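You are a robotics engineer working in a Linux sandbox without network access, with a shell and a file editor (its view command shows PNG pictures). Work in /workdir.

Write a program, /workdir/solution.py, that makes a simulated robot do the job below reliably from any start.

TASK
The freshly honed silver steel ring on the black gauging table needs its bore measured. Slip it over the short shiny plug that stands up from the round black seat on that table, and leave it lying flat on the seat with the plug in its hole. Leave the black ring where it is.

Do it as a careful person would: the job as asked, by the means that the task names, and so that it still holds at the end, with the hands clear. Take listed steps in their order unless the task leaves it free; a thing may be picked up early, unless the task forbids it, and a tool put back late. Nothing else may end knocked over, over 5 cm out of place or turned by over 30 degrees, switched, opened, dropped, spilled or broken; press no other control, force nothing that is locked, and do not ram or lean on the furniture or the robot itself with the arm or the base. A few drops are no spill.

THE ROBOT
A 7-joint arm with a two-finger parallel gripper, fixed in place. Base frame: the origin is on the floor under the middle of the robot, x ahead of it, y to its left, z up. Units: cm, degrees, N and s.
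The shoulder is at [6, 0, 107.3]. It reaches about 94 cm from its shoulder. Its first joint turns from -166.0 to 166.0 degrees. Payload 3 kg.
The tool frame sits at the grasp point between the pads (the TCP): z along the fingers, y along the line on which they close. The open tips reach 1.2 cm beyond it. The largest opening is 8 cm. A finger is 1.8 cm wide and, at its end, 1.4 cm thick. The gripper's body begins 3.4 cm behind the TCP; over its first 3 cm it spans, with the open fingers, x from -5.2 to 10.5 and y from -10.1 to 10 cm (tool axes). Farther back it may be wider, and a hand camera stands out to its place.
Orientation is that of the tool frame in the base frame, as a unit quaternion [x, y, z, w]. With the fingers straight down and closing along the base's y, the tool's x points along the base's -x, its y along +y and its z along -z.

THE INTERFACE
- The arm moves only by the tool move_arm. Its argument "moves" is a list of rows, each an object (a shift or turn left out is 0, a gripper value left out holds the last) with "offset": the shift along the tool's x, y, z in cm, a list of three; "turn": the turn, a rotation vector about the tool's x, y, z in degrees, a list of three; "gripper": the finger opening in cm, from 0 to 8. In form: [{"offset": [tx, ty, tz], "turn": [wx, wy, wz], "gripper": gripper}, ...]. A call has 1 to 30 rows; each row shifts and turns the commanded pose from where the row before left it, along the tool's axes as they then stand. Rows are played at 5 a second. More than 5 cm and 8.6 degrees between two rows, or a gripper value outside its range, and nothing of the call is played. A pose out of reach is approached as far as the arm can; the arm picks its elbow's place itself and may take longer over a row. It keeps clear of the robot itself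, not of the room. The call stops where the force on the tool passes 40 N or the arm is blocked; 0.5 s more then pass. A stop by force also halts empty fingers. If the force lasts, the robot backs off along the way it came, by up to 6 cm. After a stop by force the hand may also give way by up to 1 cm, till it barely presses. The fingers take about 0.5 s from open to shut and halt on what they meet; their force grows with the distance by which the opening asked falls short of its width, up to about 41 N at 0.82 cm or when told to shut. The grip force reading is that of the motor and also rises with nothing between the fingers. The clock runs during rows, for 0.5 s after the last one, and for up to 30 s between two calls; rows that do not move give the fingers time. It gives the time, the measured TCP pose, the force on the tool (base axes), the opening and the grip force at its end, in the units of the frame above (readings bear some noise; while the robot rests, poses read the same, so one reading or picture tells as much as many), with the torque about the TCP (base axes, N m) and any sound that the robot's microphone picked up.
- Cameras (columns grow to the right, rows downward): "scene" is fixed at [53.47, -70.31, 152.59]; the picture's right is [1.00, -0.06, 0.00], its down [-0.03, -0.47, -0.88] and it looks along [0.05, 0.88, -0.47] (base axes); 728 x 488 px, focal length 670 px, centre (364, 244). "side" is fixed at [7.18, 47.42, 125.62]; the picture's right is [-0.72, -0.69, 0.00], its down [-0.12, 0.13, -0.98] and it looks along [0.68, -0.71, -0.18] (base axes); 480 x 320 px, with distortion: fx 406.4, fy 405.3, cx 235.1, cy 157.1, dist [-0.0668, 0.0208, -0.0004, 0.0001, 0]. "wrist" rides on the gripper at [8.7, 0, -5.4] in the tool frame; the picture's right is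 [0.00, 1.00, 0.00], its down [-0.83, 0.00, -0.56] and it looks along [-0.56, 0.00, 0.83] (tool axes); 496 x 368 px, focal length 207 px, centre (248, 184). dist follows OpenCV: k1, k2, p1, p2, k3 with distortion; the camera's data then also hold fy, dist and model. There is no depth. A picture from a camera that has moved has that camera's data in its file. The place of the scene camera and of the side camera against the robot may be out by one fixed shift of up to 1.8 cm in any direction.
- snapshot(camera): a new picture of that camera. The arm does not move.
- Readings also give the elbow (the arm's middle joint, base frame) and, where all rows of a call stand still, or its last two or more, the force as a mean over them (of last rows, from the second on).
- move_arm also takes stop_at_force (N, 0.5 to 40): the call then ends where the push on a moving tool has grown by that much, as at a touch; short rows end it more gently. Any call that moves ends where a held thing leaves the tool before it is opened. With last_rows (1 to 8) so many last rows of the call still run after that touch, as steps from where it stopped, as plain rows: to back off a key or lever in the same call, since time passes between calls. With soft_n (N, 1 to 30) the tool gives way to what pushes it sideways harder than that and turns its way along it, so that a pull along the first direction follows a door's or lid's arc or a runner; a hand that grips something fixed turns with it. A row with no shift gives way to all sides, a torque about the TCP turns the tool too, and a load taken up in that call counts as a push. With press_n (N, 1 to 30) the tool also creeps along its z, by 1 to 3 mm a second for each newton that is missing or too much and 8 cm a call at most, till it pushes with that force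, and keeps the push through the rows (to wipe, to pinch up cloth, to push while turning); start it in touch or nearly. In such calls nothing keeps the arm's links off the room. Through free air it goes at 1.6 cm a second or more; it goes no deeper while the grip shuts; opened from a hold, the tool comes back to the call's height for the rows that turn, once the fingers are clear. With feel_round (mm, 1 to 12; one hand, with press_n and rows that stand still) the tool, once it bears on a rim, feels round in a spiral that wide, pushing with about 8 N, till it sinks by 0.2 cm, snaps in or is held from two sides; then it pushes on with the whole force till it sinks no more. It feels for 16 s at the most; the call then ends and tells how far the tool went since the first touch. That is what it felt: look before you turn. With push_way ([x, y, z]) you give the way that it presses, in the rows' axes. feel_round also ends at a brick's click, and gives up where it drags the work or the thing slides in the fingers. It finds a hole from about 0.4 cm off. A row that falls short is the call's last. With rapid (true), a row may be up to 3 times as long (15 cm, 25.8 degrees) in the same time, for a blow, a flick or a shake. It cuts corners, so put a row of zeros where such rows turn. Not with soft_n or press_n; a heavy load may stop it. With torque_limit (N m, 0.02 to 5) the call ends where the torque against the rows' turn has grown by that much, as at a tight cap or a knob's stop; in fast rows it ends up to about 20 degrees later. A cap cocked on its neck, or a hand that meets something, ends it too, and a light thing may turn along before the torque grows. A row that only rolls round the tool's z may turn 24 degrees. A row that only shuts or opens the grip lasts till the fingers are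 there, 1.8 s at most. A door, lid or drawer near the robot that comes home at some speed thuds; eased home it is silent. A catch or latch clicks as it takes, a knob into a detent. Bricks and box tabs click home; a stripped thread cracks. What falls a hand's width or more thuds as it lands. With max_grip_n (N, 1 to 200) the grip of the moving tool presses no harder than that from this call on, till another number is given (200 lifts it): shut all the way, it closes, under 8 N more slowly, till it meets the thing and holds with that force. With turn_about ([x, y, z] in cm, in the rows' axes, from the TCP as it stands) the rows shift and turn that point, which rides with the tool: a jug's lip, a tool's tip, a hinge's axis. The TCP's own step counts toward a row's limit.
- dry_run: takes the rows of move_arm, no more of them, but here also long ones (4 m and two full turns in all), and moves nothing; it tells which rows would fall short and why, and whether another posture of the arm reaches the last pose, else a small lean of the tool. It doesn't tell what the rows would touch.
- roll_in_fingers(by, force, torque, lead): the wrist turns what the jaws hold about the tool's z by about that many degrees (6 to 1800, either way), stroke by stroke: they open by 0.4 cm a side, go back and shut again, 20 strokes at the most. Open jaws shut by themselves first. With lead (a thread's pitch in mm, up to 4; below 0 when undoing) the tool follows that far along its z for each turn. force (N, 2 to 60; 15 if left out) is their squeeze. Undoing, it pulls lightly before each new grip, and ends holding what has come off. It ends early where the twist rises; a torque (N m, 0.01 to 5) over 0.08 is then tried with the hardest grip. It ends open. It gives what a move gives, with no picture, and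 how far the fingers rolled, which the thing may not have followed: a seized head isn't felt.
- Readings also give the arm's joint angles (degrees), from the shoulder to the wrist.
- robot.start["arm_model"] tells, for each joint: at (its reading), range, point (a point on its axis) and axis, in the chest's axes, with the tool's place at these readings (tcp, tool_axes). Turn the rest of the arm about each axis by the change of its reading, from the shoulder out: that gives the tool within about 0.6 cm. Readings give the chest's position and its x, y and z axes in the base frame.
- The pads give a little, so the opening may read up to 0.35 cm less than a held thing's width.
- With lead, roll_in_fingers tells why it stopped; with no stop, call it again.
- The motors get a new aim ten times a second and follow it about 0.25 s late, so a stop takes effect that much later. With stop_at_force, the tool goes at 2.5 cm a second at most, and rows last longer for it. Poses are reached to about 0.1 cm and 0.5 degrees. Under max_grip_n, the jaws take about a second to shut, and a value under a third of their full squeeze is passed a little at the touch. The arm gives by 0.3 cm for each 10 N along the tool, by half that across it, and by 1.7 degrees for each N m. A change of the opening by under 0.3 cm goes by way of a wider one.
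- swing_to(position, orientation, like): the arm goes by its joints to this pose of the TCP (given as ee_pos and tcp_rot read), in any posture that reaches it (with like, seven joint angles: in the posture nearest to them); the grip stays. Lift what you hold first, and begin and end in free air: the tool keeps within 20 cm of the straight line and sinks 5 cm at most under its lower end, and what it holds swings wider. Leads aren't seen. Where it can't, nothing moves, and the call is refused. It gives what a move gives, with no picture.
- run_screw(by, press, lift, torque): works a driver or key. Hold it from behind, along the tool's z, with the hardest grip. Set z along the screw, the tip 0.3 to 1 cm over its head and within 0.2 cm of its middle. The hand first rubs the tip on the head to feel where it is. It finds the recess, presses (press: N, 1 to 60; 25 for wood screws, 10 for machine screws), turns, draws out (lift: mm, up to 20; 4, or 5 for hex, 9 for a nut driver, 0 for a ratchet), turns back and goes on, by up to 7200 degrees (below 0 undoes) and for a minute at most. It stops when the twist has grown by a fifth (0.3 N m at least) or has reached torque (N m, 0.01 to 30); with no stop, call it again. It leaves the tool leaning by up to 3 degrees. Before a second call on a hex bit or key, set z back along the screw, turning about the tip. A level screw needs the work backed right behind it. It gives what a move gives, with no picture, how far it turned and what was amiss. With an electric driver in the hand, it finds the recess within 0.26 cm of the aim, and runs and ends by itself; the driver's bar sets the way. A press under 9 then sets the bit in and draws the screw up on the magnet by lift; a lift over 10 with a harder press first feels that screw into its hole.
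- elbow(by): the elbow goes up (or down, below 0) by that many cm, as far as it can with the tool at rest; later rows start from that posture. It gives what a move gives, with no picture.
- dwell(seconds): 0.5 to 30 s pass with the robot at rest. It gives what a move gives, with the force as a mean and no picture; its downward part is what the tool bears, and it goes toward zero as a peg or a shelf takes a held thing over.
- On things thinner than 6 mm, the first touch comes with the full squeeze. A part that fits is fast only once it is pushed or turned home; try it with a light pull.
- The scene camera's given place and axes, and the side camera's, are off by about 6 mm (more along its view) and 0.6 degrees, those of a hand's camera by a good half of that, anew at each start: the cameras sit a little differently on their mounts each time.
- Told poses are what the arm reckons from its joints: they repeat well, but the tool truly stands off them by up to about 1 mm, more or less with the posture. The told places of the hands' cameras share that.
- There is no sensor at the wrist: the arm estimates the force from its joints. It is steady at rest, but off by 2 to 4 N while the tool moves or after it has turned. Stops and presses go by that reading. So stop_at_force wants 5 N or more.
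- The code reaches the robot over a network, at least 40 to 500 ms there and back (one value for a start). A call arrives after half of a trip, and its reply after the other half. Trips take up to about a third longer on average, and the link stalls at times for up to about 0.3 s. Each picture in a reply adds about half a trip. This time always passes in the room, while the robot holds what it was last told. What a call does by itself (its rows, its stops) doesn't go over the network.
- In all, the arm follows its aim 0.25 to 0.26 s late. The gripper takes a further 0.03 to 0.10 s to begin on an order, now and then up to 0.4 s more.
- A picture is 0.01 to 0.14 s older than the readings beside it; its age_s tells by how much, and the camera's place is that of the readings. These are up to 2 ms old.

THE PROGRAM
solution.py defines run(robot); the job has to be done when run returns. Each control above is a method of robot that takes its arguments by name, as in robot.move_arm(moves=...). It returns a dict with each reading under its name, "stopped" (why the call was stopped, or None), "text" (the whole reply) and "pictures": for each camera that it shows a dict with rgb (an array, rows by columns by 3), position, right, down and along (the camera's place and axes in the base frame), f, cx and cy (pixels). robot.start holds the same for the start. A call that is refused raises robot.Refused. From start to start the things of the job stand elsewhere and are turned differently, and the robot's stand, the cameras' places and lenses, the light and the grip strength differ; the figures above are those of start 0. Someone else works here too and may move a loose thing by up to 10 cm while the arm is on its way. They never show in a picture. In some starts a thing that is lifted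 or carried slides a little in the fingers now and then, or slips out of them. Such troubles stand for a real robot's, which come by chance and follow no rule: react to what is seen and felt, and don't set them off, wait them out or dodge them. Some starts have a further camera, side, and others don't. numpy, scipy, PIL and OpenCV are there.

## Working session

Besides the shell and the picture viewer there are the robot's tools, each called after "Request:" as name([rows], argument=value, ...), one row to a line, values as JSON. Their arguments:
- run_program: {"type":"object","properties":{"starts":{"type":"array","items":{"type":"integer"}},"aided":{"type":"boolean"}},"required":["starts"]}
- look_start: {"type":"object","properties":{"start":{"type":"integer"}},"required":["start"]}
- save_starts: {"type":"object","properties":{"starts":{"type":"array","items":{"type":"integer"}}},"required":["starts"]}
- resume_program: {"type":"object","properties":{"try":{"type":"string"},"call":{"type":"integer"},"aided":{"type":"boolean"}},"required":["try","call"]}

Start 0 reads:
time: 0.0
ee_pos: [35.02, -26.19, 116.35]
tcp_rot: [0.0, 1.0, 0.0, 0.0]
ft_force: [0.0, 0.0, 0.0]
wrist_torque: [0.0, 0.0, 0.0]
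opening: 8.0
grasp_force: 0.0
joint angles: [-31.1, -31.0, -9.0, 135.0, -4.8, 75.7, -37.6]
elbow: [-2.61, 3.7, 138.6]
chest position: [-0.0, -0.01, 107.29]
chest axes: [[1.0, 0.0, 0.0], [0.0, 1.0, 0.0], [0.0, 0.0, 1.0]]
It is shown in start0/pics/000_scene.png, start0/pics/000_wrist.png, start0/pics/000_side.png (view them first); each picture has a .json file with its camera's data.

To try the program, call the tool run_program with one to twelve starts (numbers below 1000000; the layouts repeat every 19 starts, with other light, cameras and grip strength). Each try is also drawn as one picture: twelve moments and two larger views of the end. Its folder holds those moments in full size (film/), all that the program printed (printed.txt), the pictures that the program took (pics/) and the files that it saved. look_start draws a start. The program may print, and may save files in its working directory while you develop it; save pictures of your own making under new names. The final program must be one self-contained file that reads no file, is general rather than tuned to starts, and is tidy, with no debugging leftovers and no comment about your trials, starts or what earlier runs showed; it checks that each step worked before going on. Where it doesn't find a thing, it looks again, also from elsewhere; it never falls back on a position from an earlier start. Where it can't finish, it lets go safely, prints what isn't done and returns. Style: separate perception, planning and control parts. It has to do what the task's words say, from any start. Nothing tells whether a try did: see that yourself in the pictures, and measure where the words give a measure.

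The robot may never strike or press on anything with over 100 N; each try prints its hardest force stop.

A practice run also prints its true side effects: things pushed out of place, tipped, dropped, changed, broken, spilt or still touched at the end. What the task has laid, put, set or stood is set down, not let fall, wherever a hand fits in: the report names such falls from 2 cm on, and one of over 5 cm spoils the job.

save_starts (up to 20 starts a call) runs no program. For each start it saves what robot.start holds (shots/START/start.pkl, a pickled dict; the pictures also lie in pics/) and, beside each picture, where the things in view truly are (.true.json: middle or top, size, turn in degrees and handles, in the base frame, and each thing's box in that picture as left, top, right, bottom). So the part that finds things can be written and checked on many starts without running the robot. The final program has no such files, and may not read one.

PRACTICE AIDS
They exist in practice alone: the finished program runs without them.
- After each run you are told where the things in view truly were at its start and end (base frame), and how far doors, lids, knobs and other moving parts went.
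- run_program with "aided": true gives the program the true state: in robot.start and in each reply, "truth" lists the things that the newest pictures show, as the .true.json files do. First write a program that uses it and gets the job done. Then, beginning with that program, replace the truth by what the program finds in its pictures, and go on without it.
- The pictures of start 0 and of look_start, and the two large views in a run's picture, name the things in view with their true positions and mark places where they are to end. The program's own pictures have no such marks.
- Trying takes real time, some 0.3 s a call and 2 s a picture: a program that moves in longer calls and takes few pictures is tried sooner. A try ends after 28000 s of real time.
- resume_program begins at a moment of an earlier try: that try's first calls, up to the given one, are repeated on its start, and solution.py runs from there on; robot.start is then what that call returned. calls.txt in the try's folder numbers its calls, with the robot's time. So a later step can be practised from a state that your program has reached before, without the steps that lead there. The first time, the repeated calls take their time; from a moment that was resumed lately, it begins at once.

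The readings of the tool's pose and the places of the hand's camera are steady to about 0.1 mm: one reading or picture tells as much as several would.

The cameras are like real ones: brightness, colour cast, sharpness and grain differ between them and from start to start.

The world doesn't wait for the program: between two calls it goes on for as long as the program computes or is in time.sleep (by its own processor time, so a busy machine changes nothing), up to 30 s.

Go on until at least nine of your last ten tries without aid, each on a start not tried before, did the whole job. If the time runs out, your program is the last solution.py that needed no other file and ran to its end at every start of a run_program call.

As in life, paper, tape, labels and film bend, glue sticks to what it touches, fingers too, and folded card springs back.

```bash
cd /workdir; ls -la . start0 start0/pics; cat start0/pics/*.json; nproc; python3 -V
```

```text
.:
total 16
drwxr-xr-x  4 agent agent 4096 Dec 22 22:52 .
drwxr-xr-x 22 root  root  4096 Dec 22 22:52 ..
drwxr-xr-x  2 agent agent 4096 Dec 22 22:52 pics
drwxr-xr-x  3 agent agent 4096 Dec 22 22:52 start0

start0:
total 12
drwxr-xr-x 3 agent agent 4096 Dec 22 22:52 .
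drwxr-xr-x 4 agent agent 4096 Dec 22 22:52 ..
drwxr-xr-x 2 agent agent 4096 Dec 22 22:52 pics

start0/pics:
total 1044
drwxr-xr-x 2 agent agent   4096 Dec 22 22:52 .
drwxr-xr-x 3 agent agent   4096 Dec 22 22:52 ..
-rw-r--r-- 1 agent agent    197 Jan  1  1970 000_scene.json
-rw-r--r-- 1 agent agent 545935 Jan  1  1970 000_scene.png
-rw-r--r-- 1 agent agent    275 Jan  1  1970 000_side.json
-rw-r--r-- 1 agent agent 249759 Jan  1  1970 000_side.png
-rw-r--r-- 1 agent agent    192 Jan  1  1970 000_wrist.json
-rw-r--r-- 1 agent agent 248003 Jan  1  1970 000_wrist.png
{"position": [53.47, -70.31, 152.59], "right": [0.9985, -0.0553, 0.0], "down": [-0.0262, -0.4735, -0.8804], "along": [0.0487, 0.8791, -0.4742], "f": 670.4, "cx": 364.0, "cy": 244.0, "age_s": 0.024}{"position": [7.18, 47.42, 125.62], "right": [-0.7236, -0.6902, 0.0], "down": [-0.1228, 0.1287, -0.9841], "along": [0.6792, -0.7121, -0.1779], "f": 406.4, "cx": 235.1, "cy": 157.1, "fy": 405.3, "dist": [-0.0668, 0.0208, -0.0004, 0.0001, 0], "model": "radial", "age_s": 0.021}{"position": [26.18, -26.24, 121.78], "right": [0.0003, 1.0, 0.002], "down": [0.8274, -0.0014, 0.5618], "along": [0.5618, 0.0015, -0.8274], "f": 207.1, "cx": 248.0, "cy": 184.0, "age_s": 0.03}2
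Python 3.13.15
```

View /workdir/start0/pics/000_scene.png

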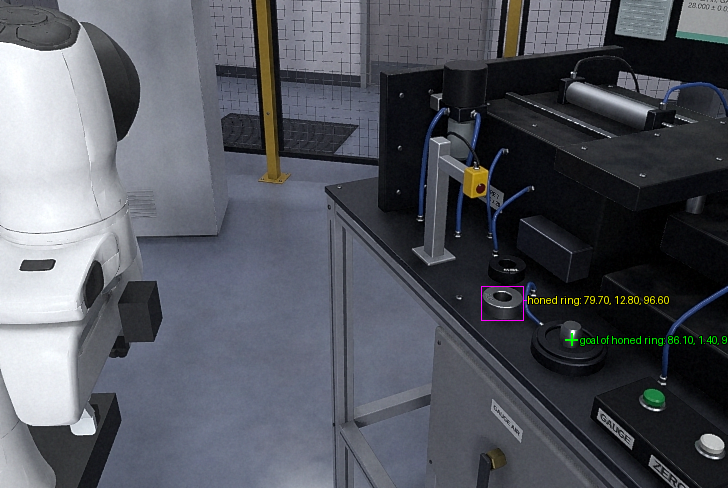

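View /workdir/start0/pics/000_wrist.png

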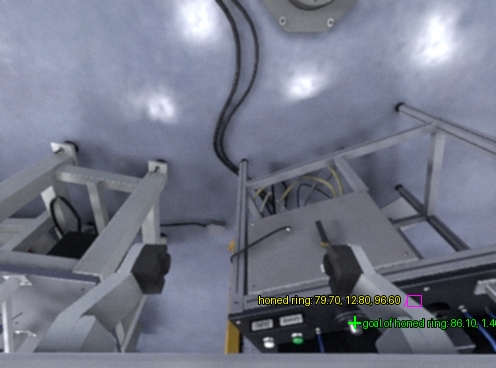

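View /workdir/start0/pics/000_side.png

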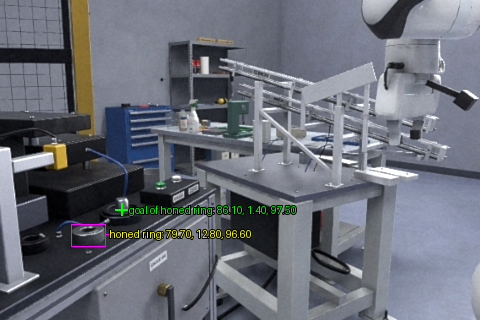

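Request:
save_starts(starts=[0,1,2,3,4,5,6,7,8,9,10,11,12,13,14,15,16,17,18])

```text
shots/0: start.pkl, pics/000_scene.true.json, pics/000_wrist.true.json, pics/000_side.true.json
shots/1: start.pkl, pics/000_scene.true.json, pics/000_wrist.true.json, pics/000_side.true.json
shots/2: start.pkl, pics/000_scene.true.json, pics/000_wrist.true.json, pics/000_side.true.json
shots/3: start.pkl, pics/000_scene.true.json, pics/000_wrist.true.json, pics/000_side.true.json
shots/4: start.pkl, pics/000_scene.true.json, pics/000_wrist.true.json, pics/000_side.true.json
shots/5: start.pkl, pics/000_scene.true.json, pics/000_wrist.true.json, pics/000_side.true.json
shots/6: start.pkl, pics/000_scene.true.json, pics/000_wrist.true.json, pics/000_side.true.json
shots/7: start.pkl, pics/000_scene.true.json, pics/000_wrist.true.json, pics/000_side.true.json
shots/8: start.pkl, pics/000_scene.true.json, pics/000_wrist.true.json, pics/000_side.true.json
shots/9: start.pkl, pics/000_scene.true.json, pics/000_wrist.true.json, pics/000_side.true.json
shots/10: start.pkl, pics/000_scene.true.json, pics/000_wrist.true.json, pics/000_side.true.json
shots/11: start.pkl, pics/000_scene.true.json, pics/000_wrist.true.json, pics/000_side.true.json
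shots/12: start.pkl, pics/000_scene.true.json, pics/000_wrist.true.json, pics/000_side.true.json
shots/13: start.pkl, pics/000_scene.true.json, pics/000_wrist.true.json, pics/000_side.true.json
shots/14: start.pkl, pics/000_scene.true.json, pics/000_wrist.true.json, pics/000_side.true.json
shots/15: start.pkl, pics/000_scene.true.json, pics/000_wrist.true.json, pics/000_side.true.json
shots/16: start.pkl, pics/000_scene.true.json, pics/000_wrist.true.json, pics/000_side.true.json
shots/17: start.pkl, pics/000_scene.true.json, pics/000_wrist.true.json, pics/000_side.true.json
shots/18: start.pkl, pics/000_scene.true.json, pics/000_wrist.true.json, pics/000_side.true.json
```

```bash
cd /workdir; ls shots/0 shots/0/pics; cat shots/0/pics/*.true.json; python3 -c "
import pickle
d=pickle.load(open('shots/0/start.pkl','rb'))
for k,v in d.items():
    if k=='pictures':
        for c,p in v.items(): print(c,{a:(b if a!='rgb' else b.shape) for a,b in p.items()})
    else: print(k,repr(v))
"
for i in $(seq 0 18); do echo $i; cat shots/$i/pics/000_scene.true.json | tr -d ' \n'; echo; done; pip list 2>/dev/null
```

```text
shots/0:
pics
start.pkl

shots/0/pics:
000_scene.json
000_scene.png
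000_scene.true.json
000_side.json
000_side.png
000_side.true.json
000_wrist.json
000_wrist.png
000_wrist.true.json
{"time_s": 0.0, "things": [{"name": "honed ring", "centre": [79.7, 12.8, 96.6], "size": [6.0, 6.0, 2.2], "yaw": -87.0, "tilt": 0, "foot_top_z": [95.5, 97.7], "box": [481, 286, 523, 320]}, {"name": "air gauge nest", "top": [86.1, 1.4, 97.5], "size": [6.4, 6.4], "yaw": 0.0}]}{"time_s": 0.0, "things": [{"name": "honed ring", "centre": [79.7, 12.8, 96.6], "size": [6.0, 6.0, 2.2], "yaw": -87.0, "tilt": 0, "foot_top_z": [95.5, 97.7], "box": [71, 224, 105, 246]}, {"name": "air gauge nest", "top": [86.1, 1.4, 97.5], "size": [6.4, 6.4], "yaw": 0.0}]}{"time_s": 0.0, "things": [{"name": "honed ring", "centre": [79.7, 12.8, 96.6], "size": [6.0, 6.0, 2.2], "yaw": -87.0, "tilt": 0, "foot_top_z": [95.5, 97.7], "box": [407, 295, 421, 306]}, {"name": "air gauge nest", "top": [86.1, 1.4, 97.5], "size": [6.4, 6.4], "yaw": 0.0}]}stopped None
text 'time: 0.0\nee_pos: [35.02, -26.19, 116.35]\ntcp_rot: [0.0, 1.0, 0.0, 0.0]\nft_force: [0.0, 0.0, 0.0]\nwrist_torque: [0.0, 0.0, 0.0]\nopening: 8.0\ngrasp_force: 0.0\njoint angles: [-31.1, -31.0, -9.0, 135.0, -4.8, 75.7, -37.6]\nelbow: [-2.61, 3.7, 138.6]\nchest position: [-0.0, -0.01, 107.29]\nchest axes: [[1.0, 0.0, 0.0], [0.0, 1.0, 0.0], [0.0, 0.0, 1.0]]'
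time 0.0
ee_pos [35.02, -26.19, 116.35]
tcp_rot [0.0, 1.0, 0.0, 0.0]
ft_force [0.0, 0.0, 0.0]
wrist_torque [0.0, 0.0, 0.0]
opening 8.0
grasp_force 0.0
joint angles [-31.1, -31.0, -9.0, 135.0, -4.8, 75.7, -37.6]
elbow [-2.61, 3.7, 138.6]
chest position [-0.0, -0.01, 107.29]
chest axes [[1.0, 0.0, 0.0], [0.0, 1.0, 0.0], [0.0, 0.0, 1.0]]
scene {'position': array([ 53.47, -70.31, 152.59]), 'right': array([ 0.9985, -0.0553,  0.    ]), 'down': array([-0.0262, -0.4735, -0.8804]), 'along': array([ 0.0487,  0.8791, -0.4742]), 'f': 670.4, 'cx': 364.0, 'cy': 244.0, 'age_s': 0.024, 'rgb': (488, 728, 3)}
wrist {'position': array([ 26.18, -26.24, 121.78]), 'right': array([3.e-04, 1.e+00, 2.e-03]), 'down': array([ 0.8274, -0.0014,  0.5618]), 'along': array([ 0.5618,  0.0015, -0.8274]), 'f': 207.1, 'cx': 248.0, 'cy': 184.0, 'age_s': 0.03, 'rgb': (368, 496, 3)}
side {'position': array([  7.18,  47.42, 125.62]), 'right': array([-0.7236, -0.6902,  0.    ]), 'down': array([-0.1228,  0.1287, -0.9841]), 'along': array([ 0.6792, -0.7121, -0.1779]), 'f': 406.4, 'cx': 235.1, 'cy': 157.1, 'fy': 405.3, 'dist': array([-0.0668,  0.0208, -0.0004,  0.0001,  0.    ]), 'model': 'radial', 'age_s': 0.021, 'rgb': (320, 480, 3)}
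arm_model {'at': [-31.09, -30.97, -9.0, 135.05, -4.76, 75.67, -37.6], 'range': [[-164.0, 164.0], [-99.0, 99.0], [-164.0, 164.0], [6.0, 174.0], [-164.0, 164.0], [-33.0, 179.0], [-209.0, 119.0]], 'point': [[6.0, 0.0, 0.0], [6.0, 0.0, 0.0], [-7.93, 8.4, 27.09], [-2.61, 3.68, 31.29], [28.05, -20.82, 29.74], [28.05, -20.82, 29.74], [35.01, -26.19, 19.04]], 'axis': [[0.0, 0.0, 1.0], [0.5163, 0.8564, 0.0], [-0.4407, 0.2657, 0.8574], [0.6248, 0.7766, 0.0805], [0.7672, -0.5916, -0.2477], [0.6106, 0.7919, 0.0001], [0.0, 0.0001, -1.0]], 'slides': [False, False, False, False, False, False, False], 'tcp': [35.01, -26.19, 9.04], 'tool_axes': [[-1.0, 0.0006, 0.0001], [0.0006, 1.0, 0.0001], [0.0, 0.0001, -1.0]]}
0
{"time_s":0.0,"things":[{"name":"honedring","centre":[79.7,12.8,96.6],"size":[6.0,6.0,2.2],"yaw":-87.0,"tilt":0,"foot_top_z":[95.5,97.7],"box":[481,286,523,320]},{"name":"airgaugenest","top":[86.1,1.4,97.5],"size":[6.4,6.4],"yaw":0.0}]}
1
{"time_s":0.0,"things":[{"name":"honedring","centre":[74.5,5.7,96.6],"size":[6.0,6.0,2.2],"yaw":0.0,"tilt":0,"foot_top_z":[95.5,97.7],"box":[142,351,198,400]},{"name":"airgaugenest","top":[81.1,1.4,97.5],"size":[6.4,6.4],"yaw":0.0}]}
2
{"time_s":0.0,"things":[{"name":"honedring","centre":[53.4,-52.0,96.6],"size":[6.0,6.0,2.2],"yaw":-45.0,"tilt":0,"foot_top_z":[95.5,97.7],"box":[434,325,473,357]},{"name":"airgaugenest","top":[54.8,-59.9,97.5],"size":[6.4,6.4],"yaw":-45.0}]}
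3
{"time_s":0.0,"things":[{"name":"honedring","centre":[57.8,-54.6,96.6],"size":[6.0,6.0,2.2],"yaw":-45.0,"tilt":0,"foot_top_z":[95.5,97.7],"box":[410,332,465,382]},{"name":"airgaugenest","top":[58.4,-63.5,97.5],"size":[6.4,6.4],"yaw":-45.0},{"name":"masterring","centre":[62.4,-44.3,96.6],"size":[6.0,6.0,2.2],"yaw":-45.0,"tilt":0,"foot_top_z":[95.5,97.7],"box":[355,285,404,328]}]}
4
{"time_s":0.0,"things":[{"name":"honedring","centre":[69.4,5.6,96.6],"size":[6.0,6.0,2.2],"yaw":0.0,"tilt":0,"foot_top_z":[95.5,97.7],"box":[380,343,438,392]},{"name":"airgaugenest","top":[76.1,1.4,97.5],"size":[6.4,6.4],"yaw":0.0},{"name":"masterring","centre":[65.5,16.1,96.6],"size":[6.0,6.0,2.2],"yaw":0.0,"tilt":0,"foot_top_z":[95.5,97.7],"box":[442,292,497,340]},{"name":"gaugebutton","centre":[81.0,-12.8,99.9],"handles":[[81.0,-12.8,100.4]],"moves":"slides","axis":[0.0,0.0,-1.0],"now":-0.0,"shut_open":[0.0,0.4]}]}
5
{"time_s":0.0,"things":[{"name":"honedring","centre":[74.5,7.2,96.6],"size":[6.0,6.0,2.2],"yaw":0.0,"tilt":0,"foot_top_z":[95.5,97.7],"box":[252,343,305,395]},{"name":"airgaugenest","top":[81.1,1.4,97.5],"size":[6.4,6.4],"yaw":0.0}]}
6
{"time_s":0.0,"things":[{"name":"honedring","centre":[74.5,6.3,96.6],"size":[6.0,6.0,2.2],"yaw":0.0,"tilt":0,"foot_top_z":[95.5,97.7],"box":[399,301,453,355]},{"name":"airgaugenest","top":[81.1,1.4,97.5],"size":[6.4,6.4],"yaw":0.0},{"name":"masterring","centre":[70.5,16.8,96.6],"size":[6.0,6.0,2.2],"yaw":0.0,"tilt":0,"foot_top_z":[95.5,97.7],"box":[385,230,434,277]},{"name":"gaugebutton","centre":[86.0,-12.8,99.9],"handles":[[86.0,-12.8,100.4]],"moves":"slides","axis":[0.0,0.0,-1.0],"now":-0.0,"shut_open":[0.0,0.4]},{"name":"gaugeairvalve","centre":[70.2,-3.0,76.6],"handles":[[70.2,-3.0,74.5]],"moves":"turns","axis":[0.93,0.37,0.0],"pivot":[70.5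,-2.9,80.0],"now":0.0,"shut_open":[0.0,90.0],"box":[367,446,375,488]}]}
7
{"time_s":0.0,"things":[{"name":"honedring","centre":[50.5,54.9,96.6],"size":[6.0,6.0,2.2],"yaw":45.0,"tilt":0,"foot_top_z":[95.5,97.7],"box":[511,307,561,352]},{"name":"airgaugenest","top":[59.9,54.8,97.5],"size":[6.4,6.4],"yaw":45.0}]}
8
{"time_s":0.0,"things":[{"name":"honedring","centre":[69.5,7.8,96.6],"size":[6.0,6.0,2.2],"yaw":0.0,"tilt":0,"foot_top_z":[95.5,97.7],"box":[452,324,510,377]},{"name":"airgaugenest","top":[76.1,1.4,97.5],"size":[6.4,6.4],"yaw":0.0}]}
9
{"time_s":0.0,"things":[{"name":"honedring","centre":[74.5,8.8,96.6],"size":[6.0,6.0,2.2],"yaw":0.0,"tilt":0,"foot_top_z":[95.5,97.7],"box":[269,346,327,402]},{"name":"airgaugenest","top":[81.1,1.4,97.5],"size":[6.4,6.4],"yaw":0.0},{"name":"masterring","centre":[70.5,19.3,96.6],"size":[6.0,6.0,2.2],"yaw":0.0,"tilt":0,"foot_top_z":[95.5,97.7],"box":[324,417,388,484]},{"name":"gaugebutton","centre":[86.0,-12.8,99.9],"handles":[[86.0,-12.8,100.4]],"moves":"slides","axis":[0.0,0.0,-1.0],"now":-0.0,"shut_open":[0.0,0.4],"box":[170,231,190,247]}]}
10
{"time_s":0.0,"things":[{"name":"honedring","centre":[57.4,-55.1,96.6],"size":[6.0,6.0,2.2],"yaw":-45.0,"tilt":0,"foot_top_z":[95.5,97.7],"box":[185,337,237,389]},{"name":"airgaugenest","top":[58.4,-63.4,97.5],"size":[6.4,6.4],"yaw":-45.0}]}
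11
{"time_s":0.0,"things":[{"name":"honedring","centre":[79.5,9.2,96.6],"size":[6.0,6.0,2.2],"yaw":0.0,"tilt":0,"foot_top_z":[95.5,97.7],"box":[522,303,572,348]},{"name":"airgaugenest","top":[86.1,1.4,97.5],"size":[6.4,6.4],"yaw":0.0}]}
12
{"time_s":0.0,"things":[{"name":"honedring","centre":[69.5,8.8,96.6],"size":[6.0,6.0,2.2],"yaw":0.0,"tilt":0,"foot_top_z":[95.5,97.7],"box":[401,340,456,392]},{"name":"airgaugenest","top":[76.1,1.4,97.5],"size":[6.4,6.4],"yaw":0.0},{"name":"masterring","centre":[65.5,19.3,96.6],"size":[6.0,6.0,2.2],"yaw":0.0,"tilt":0,"foot_top_z":[95.5,97.7],"box":[393,275,442,320]}]}
13
{"time_s":0.0,"things":[{"name":"honedring","centre":[69.5,8.1,96.6],"size":[6.0,6.0,2.2],"yaw":0.0,"tilt":0,"foot_top_z":[95.5,97.7],"box":[457,292,510,343]},{"name":"airgaugenest","top":[76.1,1.4,97.5],"size":[6.4,6.4],"yaw":0.0},{"name":"masterring","centre":[65.5,18.6,96.6],"size":[6.0,6.0,2.2],"yaw":0.0,"tilt":0,"foot_top_z":[95.5,97.7],"box":[439,226,487,270]}]}
14
{"time_s":0.0,"things":[{"name":"honedring","centre":[69.5,10.2,96.6],"size":[6.0,6.0,2.2],"yaw":0.0,"tilt":0,"foot_top_z":[95.5,97.7],"box":[389,357,430,401]},{"name":"airgaugenest","top":[76.1,1.4,97.5],"size":[6.4,6.4],"yaw":0.0}]}
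15
{"time_s":0.0,"things":[{"name":"honedring","centre":[59.0,-46.4,96.6],"size":[6.0,6.0,2.2],"yaw":-45.0,"tilt":0,"foot_top_z":[95.5,97.7],"box":[412,325,466,373]},{"name":"airgaugenest","top":[58.4,-56.4,97.5],"size":[6.4,6.4],"yaw":-45.0},{"name":"masterring","centre":[63.6,-36.1,96.6],"size":[6.0,6.0,2.2],"yaw":-45.0,"tilt":0,"foot_top_z":[95.5,97.7],"box":[352,285,401,326]}]}
16
{"time_s":0.0,"things":[{"name":"honedring","centre":[58.8,-46.5,96.6],"size":[6.0,6.0,2.2],"yaw":-45.0,"tilt":0,"foot_top_z":[95.5,97.7],"box":[460,309,498,343]},{"name":"airgaugenest","top":[58.4,-56.4,97.5],"size":[6.4,6.4],"yaw":-45.0}]}
17
{"time_s":0.0,"things":[{"name":"honedring","centre":[74.4,5.6,96.6],"size":[6.0,6.0,2.2],"yaw":0.0,"tilt":0,"foot_top_z":[95.5,97.7],"box":[514,304,560,344]},{"name":"airgaugenest","top":[81.1,1.4,97.5],"size":[6.4,6.4],"yaw":0.0}]}
18
{"time_s":0.0,"things":[{"name":"honedring","centre":[74.4,5.6,96.6],"size":[6.0,6.0,2.2],"yaw":0.0,"tilt":0,"foot_top_z":[95.5,97.7],"box":[465,287,509,329]},{"name":"airgaugenest","top":[81.1,1.4,97.5],"size":[6.4,6.4],"yaw":0.0}]}
```

```bash
cd /workdir; python3 -c "
import pickle,numpy as np
from PIL import Image
for i in range(19):
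    d=pickle.load(open(f'shots/{i}/start.pkl','rb'))
    print(i,d['ee_pos'],d['tcp_rot'],d['joint angles'],d['chest position'],list(d['pictures']))
    for c,p in d['pictures'].items(): print('    ',c,p['position'],p['along'],p['f'],p['rgb'].shape,p.get('dist'),p.get('model'))
for k in range(0,19,6):
    im=Image.new('RGB',(728*2,488*3))
    for j in range(6):
        if k+j<19: im.paste(Image.open(f'shots/{k+j}/pics/000_scene.png'),((j%2)*728,(j//2)*488))
    im.save(f'/tmp/m{k}.png')
"; python3 -c "import cv2,scipy,numpy;print(cv2.__version__,scipy.__version__,numpy.__version__)"; python3 -c "import torch"; python3 -c "import matplotlib"; python3 -c "import sklearn"; free -g
```

```text
0 [35.02, -26.19, 116.35] [0.0, 1.0, 0.0, 0.0] [-31.1, -31.0, -9.0, 135.0, -4.8, 75.7, -37.6] [-0.0, -0.01, 107.29] ['scene', 'wrist', 'side']
     scene [ 53.47 -70.31 152.59] [ 0.0487  0.8791 -0.4742] 670.4 (488, 728, 3) None None
     wrist [ 26.18 -26.24 121.78] [ 0.5618  0.0015 -0.8274] 207.1 (368, 496, 3) None None
     side [  7.18  47.42 125.62] [ 0.6792 -0.7121 -0.1779] 406.4 (320, 480, 3) [-0.0668  0.0208 -0.0004  0.0001  0.    ] radial
1 [38.54, -32.95, 121.9] [0.0, 1.0, 0.0, 0.0] [-1.1, -22.7, -36.4, 115.4, -13.3, 83.5, -33.8] [-0.01, 0.01, 107.29] ['scene', 'wrist', 'side']
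     scene [ 24.62  40.93 150.38] [ 0.4623 -0.7104 -0.5306] 670.4 (488, 728, 3) None None
     wrist [ 30.   -32.84 127.31] [ 5.624e-01 -2.000e-04 -8.268e-01] 207.1 (368, 496, 3) None None
     side [ 51.03 -84.94 127.22] [ 0.0571  0.9844 -0.1666] 406.4 (320, 480, 3) [-0.0668  0.0208 -0.0004  0.0001  0.    ] radial
2 [10.59, -39.66, 123.46] [0.0, 1.0, 0.0, 0.0] [-79.7, -28.5, -2.8, 123.1, -1.3, 85.4, -82.1] [0.0, -0.0, 107.28] ['scene', 'wrist', 'side']
     scene [  83.95 -129.25  163.85] [-0.4305  0.7416 -0.5145] 670.4 (488, 728, 3) None None
     wrist [  2.04 -39.48 128.87] [ 5.622e-01 -5.000e-04 -8.270e-01] 207.1 (368, 496, 3) None None
     side [ 42.11  17.98 140.41] [-0.1457 -0.9167 -0.3719] 406.4 (320, 480, 3) [-0.0668  0.0208 -0.0004  0.0001  0.    ] radial
3 [50.37, -21.69, 123.8] [0.0, 1.0, 0.001, 0.0] [-9.8, -12.2, -14.4, 107.2, -2.9, 84.7, -23.6] [0.01, -0.01, 107.3] ['scene', 'wrist', 'side']
     scene [  4.93 -76.31 148.2 ] [ 0.7094  0.4451 -0.5465] 670.4 (488, 728, 3) None None
     wrist [ 41.54 -21.81 129.2 ] [ 0.5614 -0.     -0.8275] 207.1 (368, 496, 3) None None
     side [ 94.5  -95.86 135.03] [-0.5937  0.7081 -0.3823] 406.4 (320, 480, 3) [-0.0668  0.0208 -0.0004  0.0001  0.    ] radial
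4 [47.83, 0.39, 121.59] [0.0, 1.0, 0.0, 0.0] [0.1, -25.5, 0.4, 123.3, 0.2, 82.1, 0.4] [-0.01, -0.01, 107.31] ['scene', 'wrist', 'side']
     scene [109.63 -21.07 149.34] [-0.7061  0.3683 -0.6047] 670.4 (488, 728, 3) None None
     wrist [ 39.32   0.56 127.  ] [ 0.5616 -0.0019 -0.8275] 207.1 (368, 496, 3) None None
     side [ 34.81 -50.49 137.03] [ 0.3893  0.8493 -0.3565] 406.4 (320, 480, 3) [-0.0668  0.0208 -0.0004  0.0001  0.    ] radial
5 [43.27, -11.3, 119.02] [0.0, 1.0, 0.001, -0.002] [-12.4, -30.8, -3.5, 131.3, -1.8, 79.6, -15.2] [-0.01, -0.0, 107.31] ['scene', 'wrist', 'side']
     scene [ 39.42  42.6  159.03] [ 0.404  -0.6372 -0.6564] 670.4 (488, 728, 3) None None
     wrist [ 34.61 -11.43 124.45] [ 0.5599  0.0027 -0.8286] 207.1 (368, 496, 3) None None
     side [104.66 -52.66 128.84] [-0.6035  0.753  -0.2621] 406.4 (320, 480, 3) [-0.0668  0.0208 -0.0004  0.0001  0.    ] radial
6 [54.87, 4.72, 117.94] [0.0, 1.0, 0.0, 0.0] [4.5, -12.8, 0.9, 116.8, 0.2, 76.0, 5.4] [-0.02, -0.02, 107.3] ['scene', 'wrist', 'side']
     scene [ 78.61 -38.82 160.17] [-0.1508  0.6499 -0.7449] 670.4 (488, 728, 3) None None
     wrist [ 46.42   4.77 123.37] [ 5.622e-01  2.000e-04 -8.271e-01] 207.1 (368, 496, 3) None None
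     side [119.72 -78.92 132.97] [-0.5042  0.8351 -0.2199] 406.4 (320, 480, 3) [-0.0668  0.0208 -0.0004  0.0001  0.    ] radial
7 [44.29, 5.43, 120.47] [0.0, 1.0, 0.0, 0.0] [4.4, -31.2, 2.8, 129.6, 1.5, 81.6, 6.6] [0.0, 0.01, 107.3] ['scene', 'wrist', 'side']
     scene [103.01  16.86 159.63] [-0.7486  0.2116 -0.6284] 670.4 (488, 728, 3) None None
     wrist [ 35.63   5.6  125.87] [ 5.628e-01  2.000e-04 -8.266e-01] 207.1 (368, 496, 3) None None
     side [-22.64  33.69 124.73] [ 0.9841 -0.0404 -0.1729] 406.4 (320, 480, 3) [-0.0668  0.0208 -0.0004  0.0001  0.    ] radial
8 [38.6, -16.74, 119.99] [-0.001, 1.0, 0.0, 0.0] [-22.1, -35.0, -3.9, 133.1, -2.2, 81.9, -25.0] [-0.0, -0.01, 107.3] ['scene', 'wrist', 'side']
     scene [114.8  -21.65 147.54] [-0.785   0.2594 -0.5625] 670.4 (488, 728, 3) None None
     wrist [ 30.1  -16.85 125.38] [ 5.619e-01  6.000e-04 -8.273e-01] 207.1 (368, 496, 3) None None
     side [ 13.38  42.79 135.61] [ 0.623  -0.7077 -0.3333] 406.4 (320, 480, 3) [-0.0668  0.0208 -0.0004  0.0001  0.    ] radial
9 [48.94, 4.1, 117.28] [0.001, 1.0, 0.001, -0.001] [2.8, -23.2, 2.2, 127.7, 1.0, 75.7, 4.7] [-0.01, -0.02, 107.29] ['scene', 'wrist', 'side']
     scene [ 77.96  55.07 152.77] [-0.1777 -0.7524 -0.6343] 670.4 (488, 728, 3) None None
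     wrist [ 40.49   4.22 122.73] [ 5.599e-01  4.000e-04 -8.285e-01] 207.1 (368, 496, 3) None None
     side [ 26.66 -45.52 123.94] [ 0.5929  0.7882 -0.165 ] 406.4 (320, 480, 3) [-0.0668  0.0208 -0.0004  0.0001  0.    ] radial
10 [4.73, -40.51, 119.41] [0.002, 1.0, 0.0, 0.001] [-88.3, -28.0, -2.9, 128.6, -1.3, 79.4, -90.4] [-0.01, -0.01, 107.3] ['scene', 'wrist', 'side']
     scene [ 65.85 -14.14 172.04] [-0.3716 -0.4652 -0.8035] 670.4 (488, 728, 3) None None
     wrist [ -3.77 -40.4  124.83] [ 5.629e-01 -8.000e-04 -8.265e-01] 207.1 (368, 496, 3) None None
     side [ 48.63  23.51 126.61] [-0.2204 -0.9569 -0.189 ] 406.4 (320, 480, 3) [-0.0668  0.0208 -0.0004  0.0001  0.    ] radial
11 [41.62, -27.99, 120.15] [0.0, 1.0, 0.0, 0.0] [-7.3, -22.0, -25.9, 119.9, -9.5, 80.3, -29.8] [0.01, 0.02, 107.3] ['scene', 'wrist', 'side']
     scene [ 95.7  -48.06 167.5 ] [-0.4511  0.5344 -0.7147] 670.4 (488, 728, 3) None None
     wrist [ 33.01 -28.16 125.57] [ 5.620e-01 -3.000e-04 -8.272e-01] 207.1 (368, 496, 3) None None
     side [ 63.34 -80.48 130.18] [-0.0508  0.9756 -0.2138] 406.4 (320, 480, 3) [-0.0668  0.0208 -0.0004  0.0001  0.    ] radial
12 [40.4, 23.65, 125.44] [0.001, 1.0, 0.0, 0.0] [29.9, -24.9, 3.6, 117.1, 1.5, 87.7, 33.2] [0.01, -0.01, 107.3] ['scene', 'wrist', 'side']
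     scene [ 77.4  -41.25 154.39] [-0.2466  0.7418 -0.6236] 658.0 (488, 728, 3) None None
     wrist [ 31.69  23.49 130.87] [ 0.564   0.0011 -0.8258] 207.1 (368, 496, 3) None None
     side [ 15.99 -36.77 137.13] [ 0.6027  0.7205 -0.3429] 406.4 (320, 480, 3) [-0.0668  0.0208 -0.0004  0.0001  0.    ] radial
13 [38.34, -6.94, 118.99] [0.001, 1.0, 0.0, 0.0] [-5.1, -41.9, -5.1, 139.0, -3.4, 82.8, -8.4] [0.0, 0.02, 107.3] ['scene', 'wrist', 'side']
     scene [ 68.78 -42.85 161.93] [-0.1698  0.6591 -0.7326] 670.4 (488, 728, 3) None None
     wrist [ 29.82  -6.74 124.39] [ 5.636e-01 -7.000e-04 -8.261e-01] 207.1 (368, 496, 3) None None
     side [  8.23  46.04 122.66] [ 0.7025 -0.6957 -0.1501] 406.4 (320, 480, 3) [-0.0668  0.0208 -0.0004  0.0001  0.    ] radial
14 [30.17, 29.73, 123.95] [0.0, 1.0, 0.0, 0.0] [44.5, -31.3, 4.7, 124.4, 2.4, 86.8, 48.4] [0.0, -0.01, 107.31] ['scene', 'wrist', 'side']
     scene [ 93.98  -6.6  171.51] [-0.5386  0.202  -0.818 ] 506.9 (488, 728, 3) None None
     wrist [ 21.62  29.88 129.37] [ 5.613e-01 -2.000e-04 -8.276e-01] 207.1 (368, 496, 3) None None
     side [ 55.41 -53.84 142.01] [ 0.0257  0.8965 -0.4422] 406.4 (320, 480, 3) [-0.0668  0.0208 -0.0004  0.0001  0.    ] radial
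15 [46.94, -23.51, 117.08] [0.002, 1.0, 0.002, -0.001] [-1.6, -17.7, -25.0, 121.0, -7.5, 75.5, -23.4] [-0.01, -0.0, 107.3] ['scene', 'wrist', 'side']
     scene [  2.19 -68.07 144.78] [ 0.7687  0.4084 -0.4922] 670.4 (488, 728, 3) None None
     wrist [ 38.42 -23.35 122.53] [ 5.615e-01 -3.000e-04 -8.275e-01] 207.1 (368, 496, 3) None None
     side [  70.91 -135.18  145.09] [-0.1927  0.9122 -0.3617] 406.4 (320, 480, 3) [-0.0668  0.0208 -0.0004  0.0001  0.    ] radial
16 [14.45, -50.96, 121.41] [-0.001, 1.0, 0.0, 0.0] [-78.5, -8.2, -1.9, 106.8, -0.3, 81.4, -80.4] [0.01, -0.01, 107.29] ['scene', 'wrist', 'side']
     scene [  80.6  -123.9   178.23] [-0.3756  0.6751 -0.6349] 670.4 (488, 728, 3) None None
     wrist [  5.63 -50.93 126.84] [ 5.620e-01  8.000e-04 -8.271e-01] 207.1 (368, 496, 3) None None
     side [ 36.17  18.11 126.64] [ 0.032  -0.976  -0.2153] 406.4 (320, 480, 3) [-0.0668  0.0208 -0.0004  0.0001  0.    ] radial
17 [30.72, -27.2, 120.69] [0.0, 1.0, 0.0, 0.0] [-29.3, -35.9, -13.7, 131.7, -8.0, 83.5, -39.5] [0.0, -0.0, 107.31] ['scene', 'wrist', 'side']
     scene [ 67.18 -69.13 158.07] [-0.1912  0.8104 -0.5538] 670.4 (488, 728, 3) None None
     wrist [ 21.9  -27.2  126.08] [ 0.5617 -0.0019 -0.8274] 207.1 (368, 496, 3) None None
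     side [  1.73  39.08 130.49] [ 0.6906 -0.6844 -0.2337] 406.4 (320, 480, 3) [-0.0668  0.0208 -0.0004  0.0001  0.    ] radial
18 [43.89, -30.81, 125.05] [0.0, 1.0, 0.0, 0.0] [0.1, -15.4, -33.5, 106.0, -8.4, 87.1, -32.0] [-0.01, -0.01, 107.31] ['scene', 'wrist', 'side']
     scene [ 69.31 -58.1  168.66] [-0.1541  0.7048 -0.6925] 670.4 (488, 728, 3) None None
     wrist [ 35.09 -30.89 130.46] [ 0.5612  0.0016 -0.8277] 207.1 (368, 496, 3) None None
     side [ 30.71  53.32 125.26] [ 0.5489 -0.8118 -0.1991] 406.4 (320, 480, 3) [-0.0668  0.0208 -0.0004  0.0001  0.    ] radial
4.12.0 1.16.1 2.3.5
               total        used        free      shared  buff/cache   available
Mem:               3           0           3           0           0           3
Swap:              0           0           0Traceback (most recent call last):
  File "<string>", line 1, in <module>
    import torch
ModuleNotFoundError: No module named 'torch'
Traceback (most recent call last):
  File "<string>", line 1, in <module>
    import matplotlib
ModuleNotFoundError: No module named 'matplotlib'
Traceback (most recent call last):
  File "<string>", line 1, in <module>
    import sklearn
ModuleNotFoundError: No module named 'sklearn'
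```

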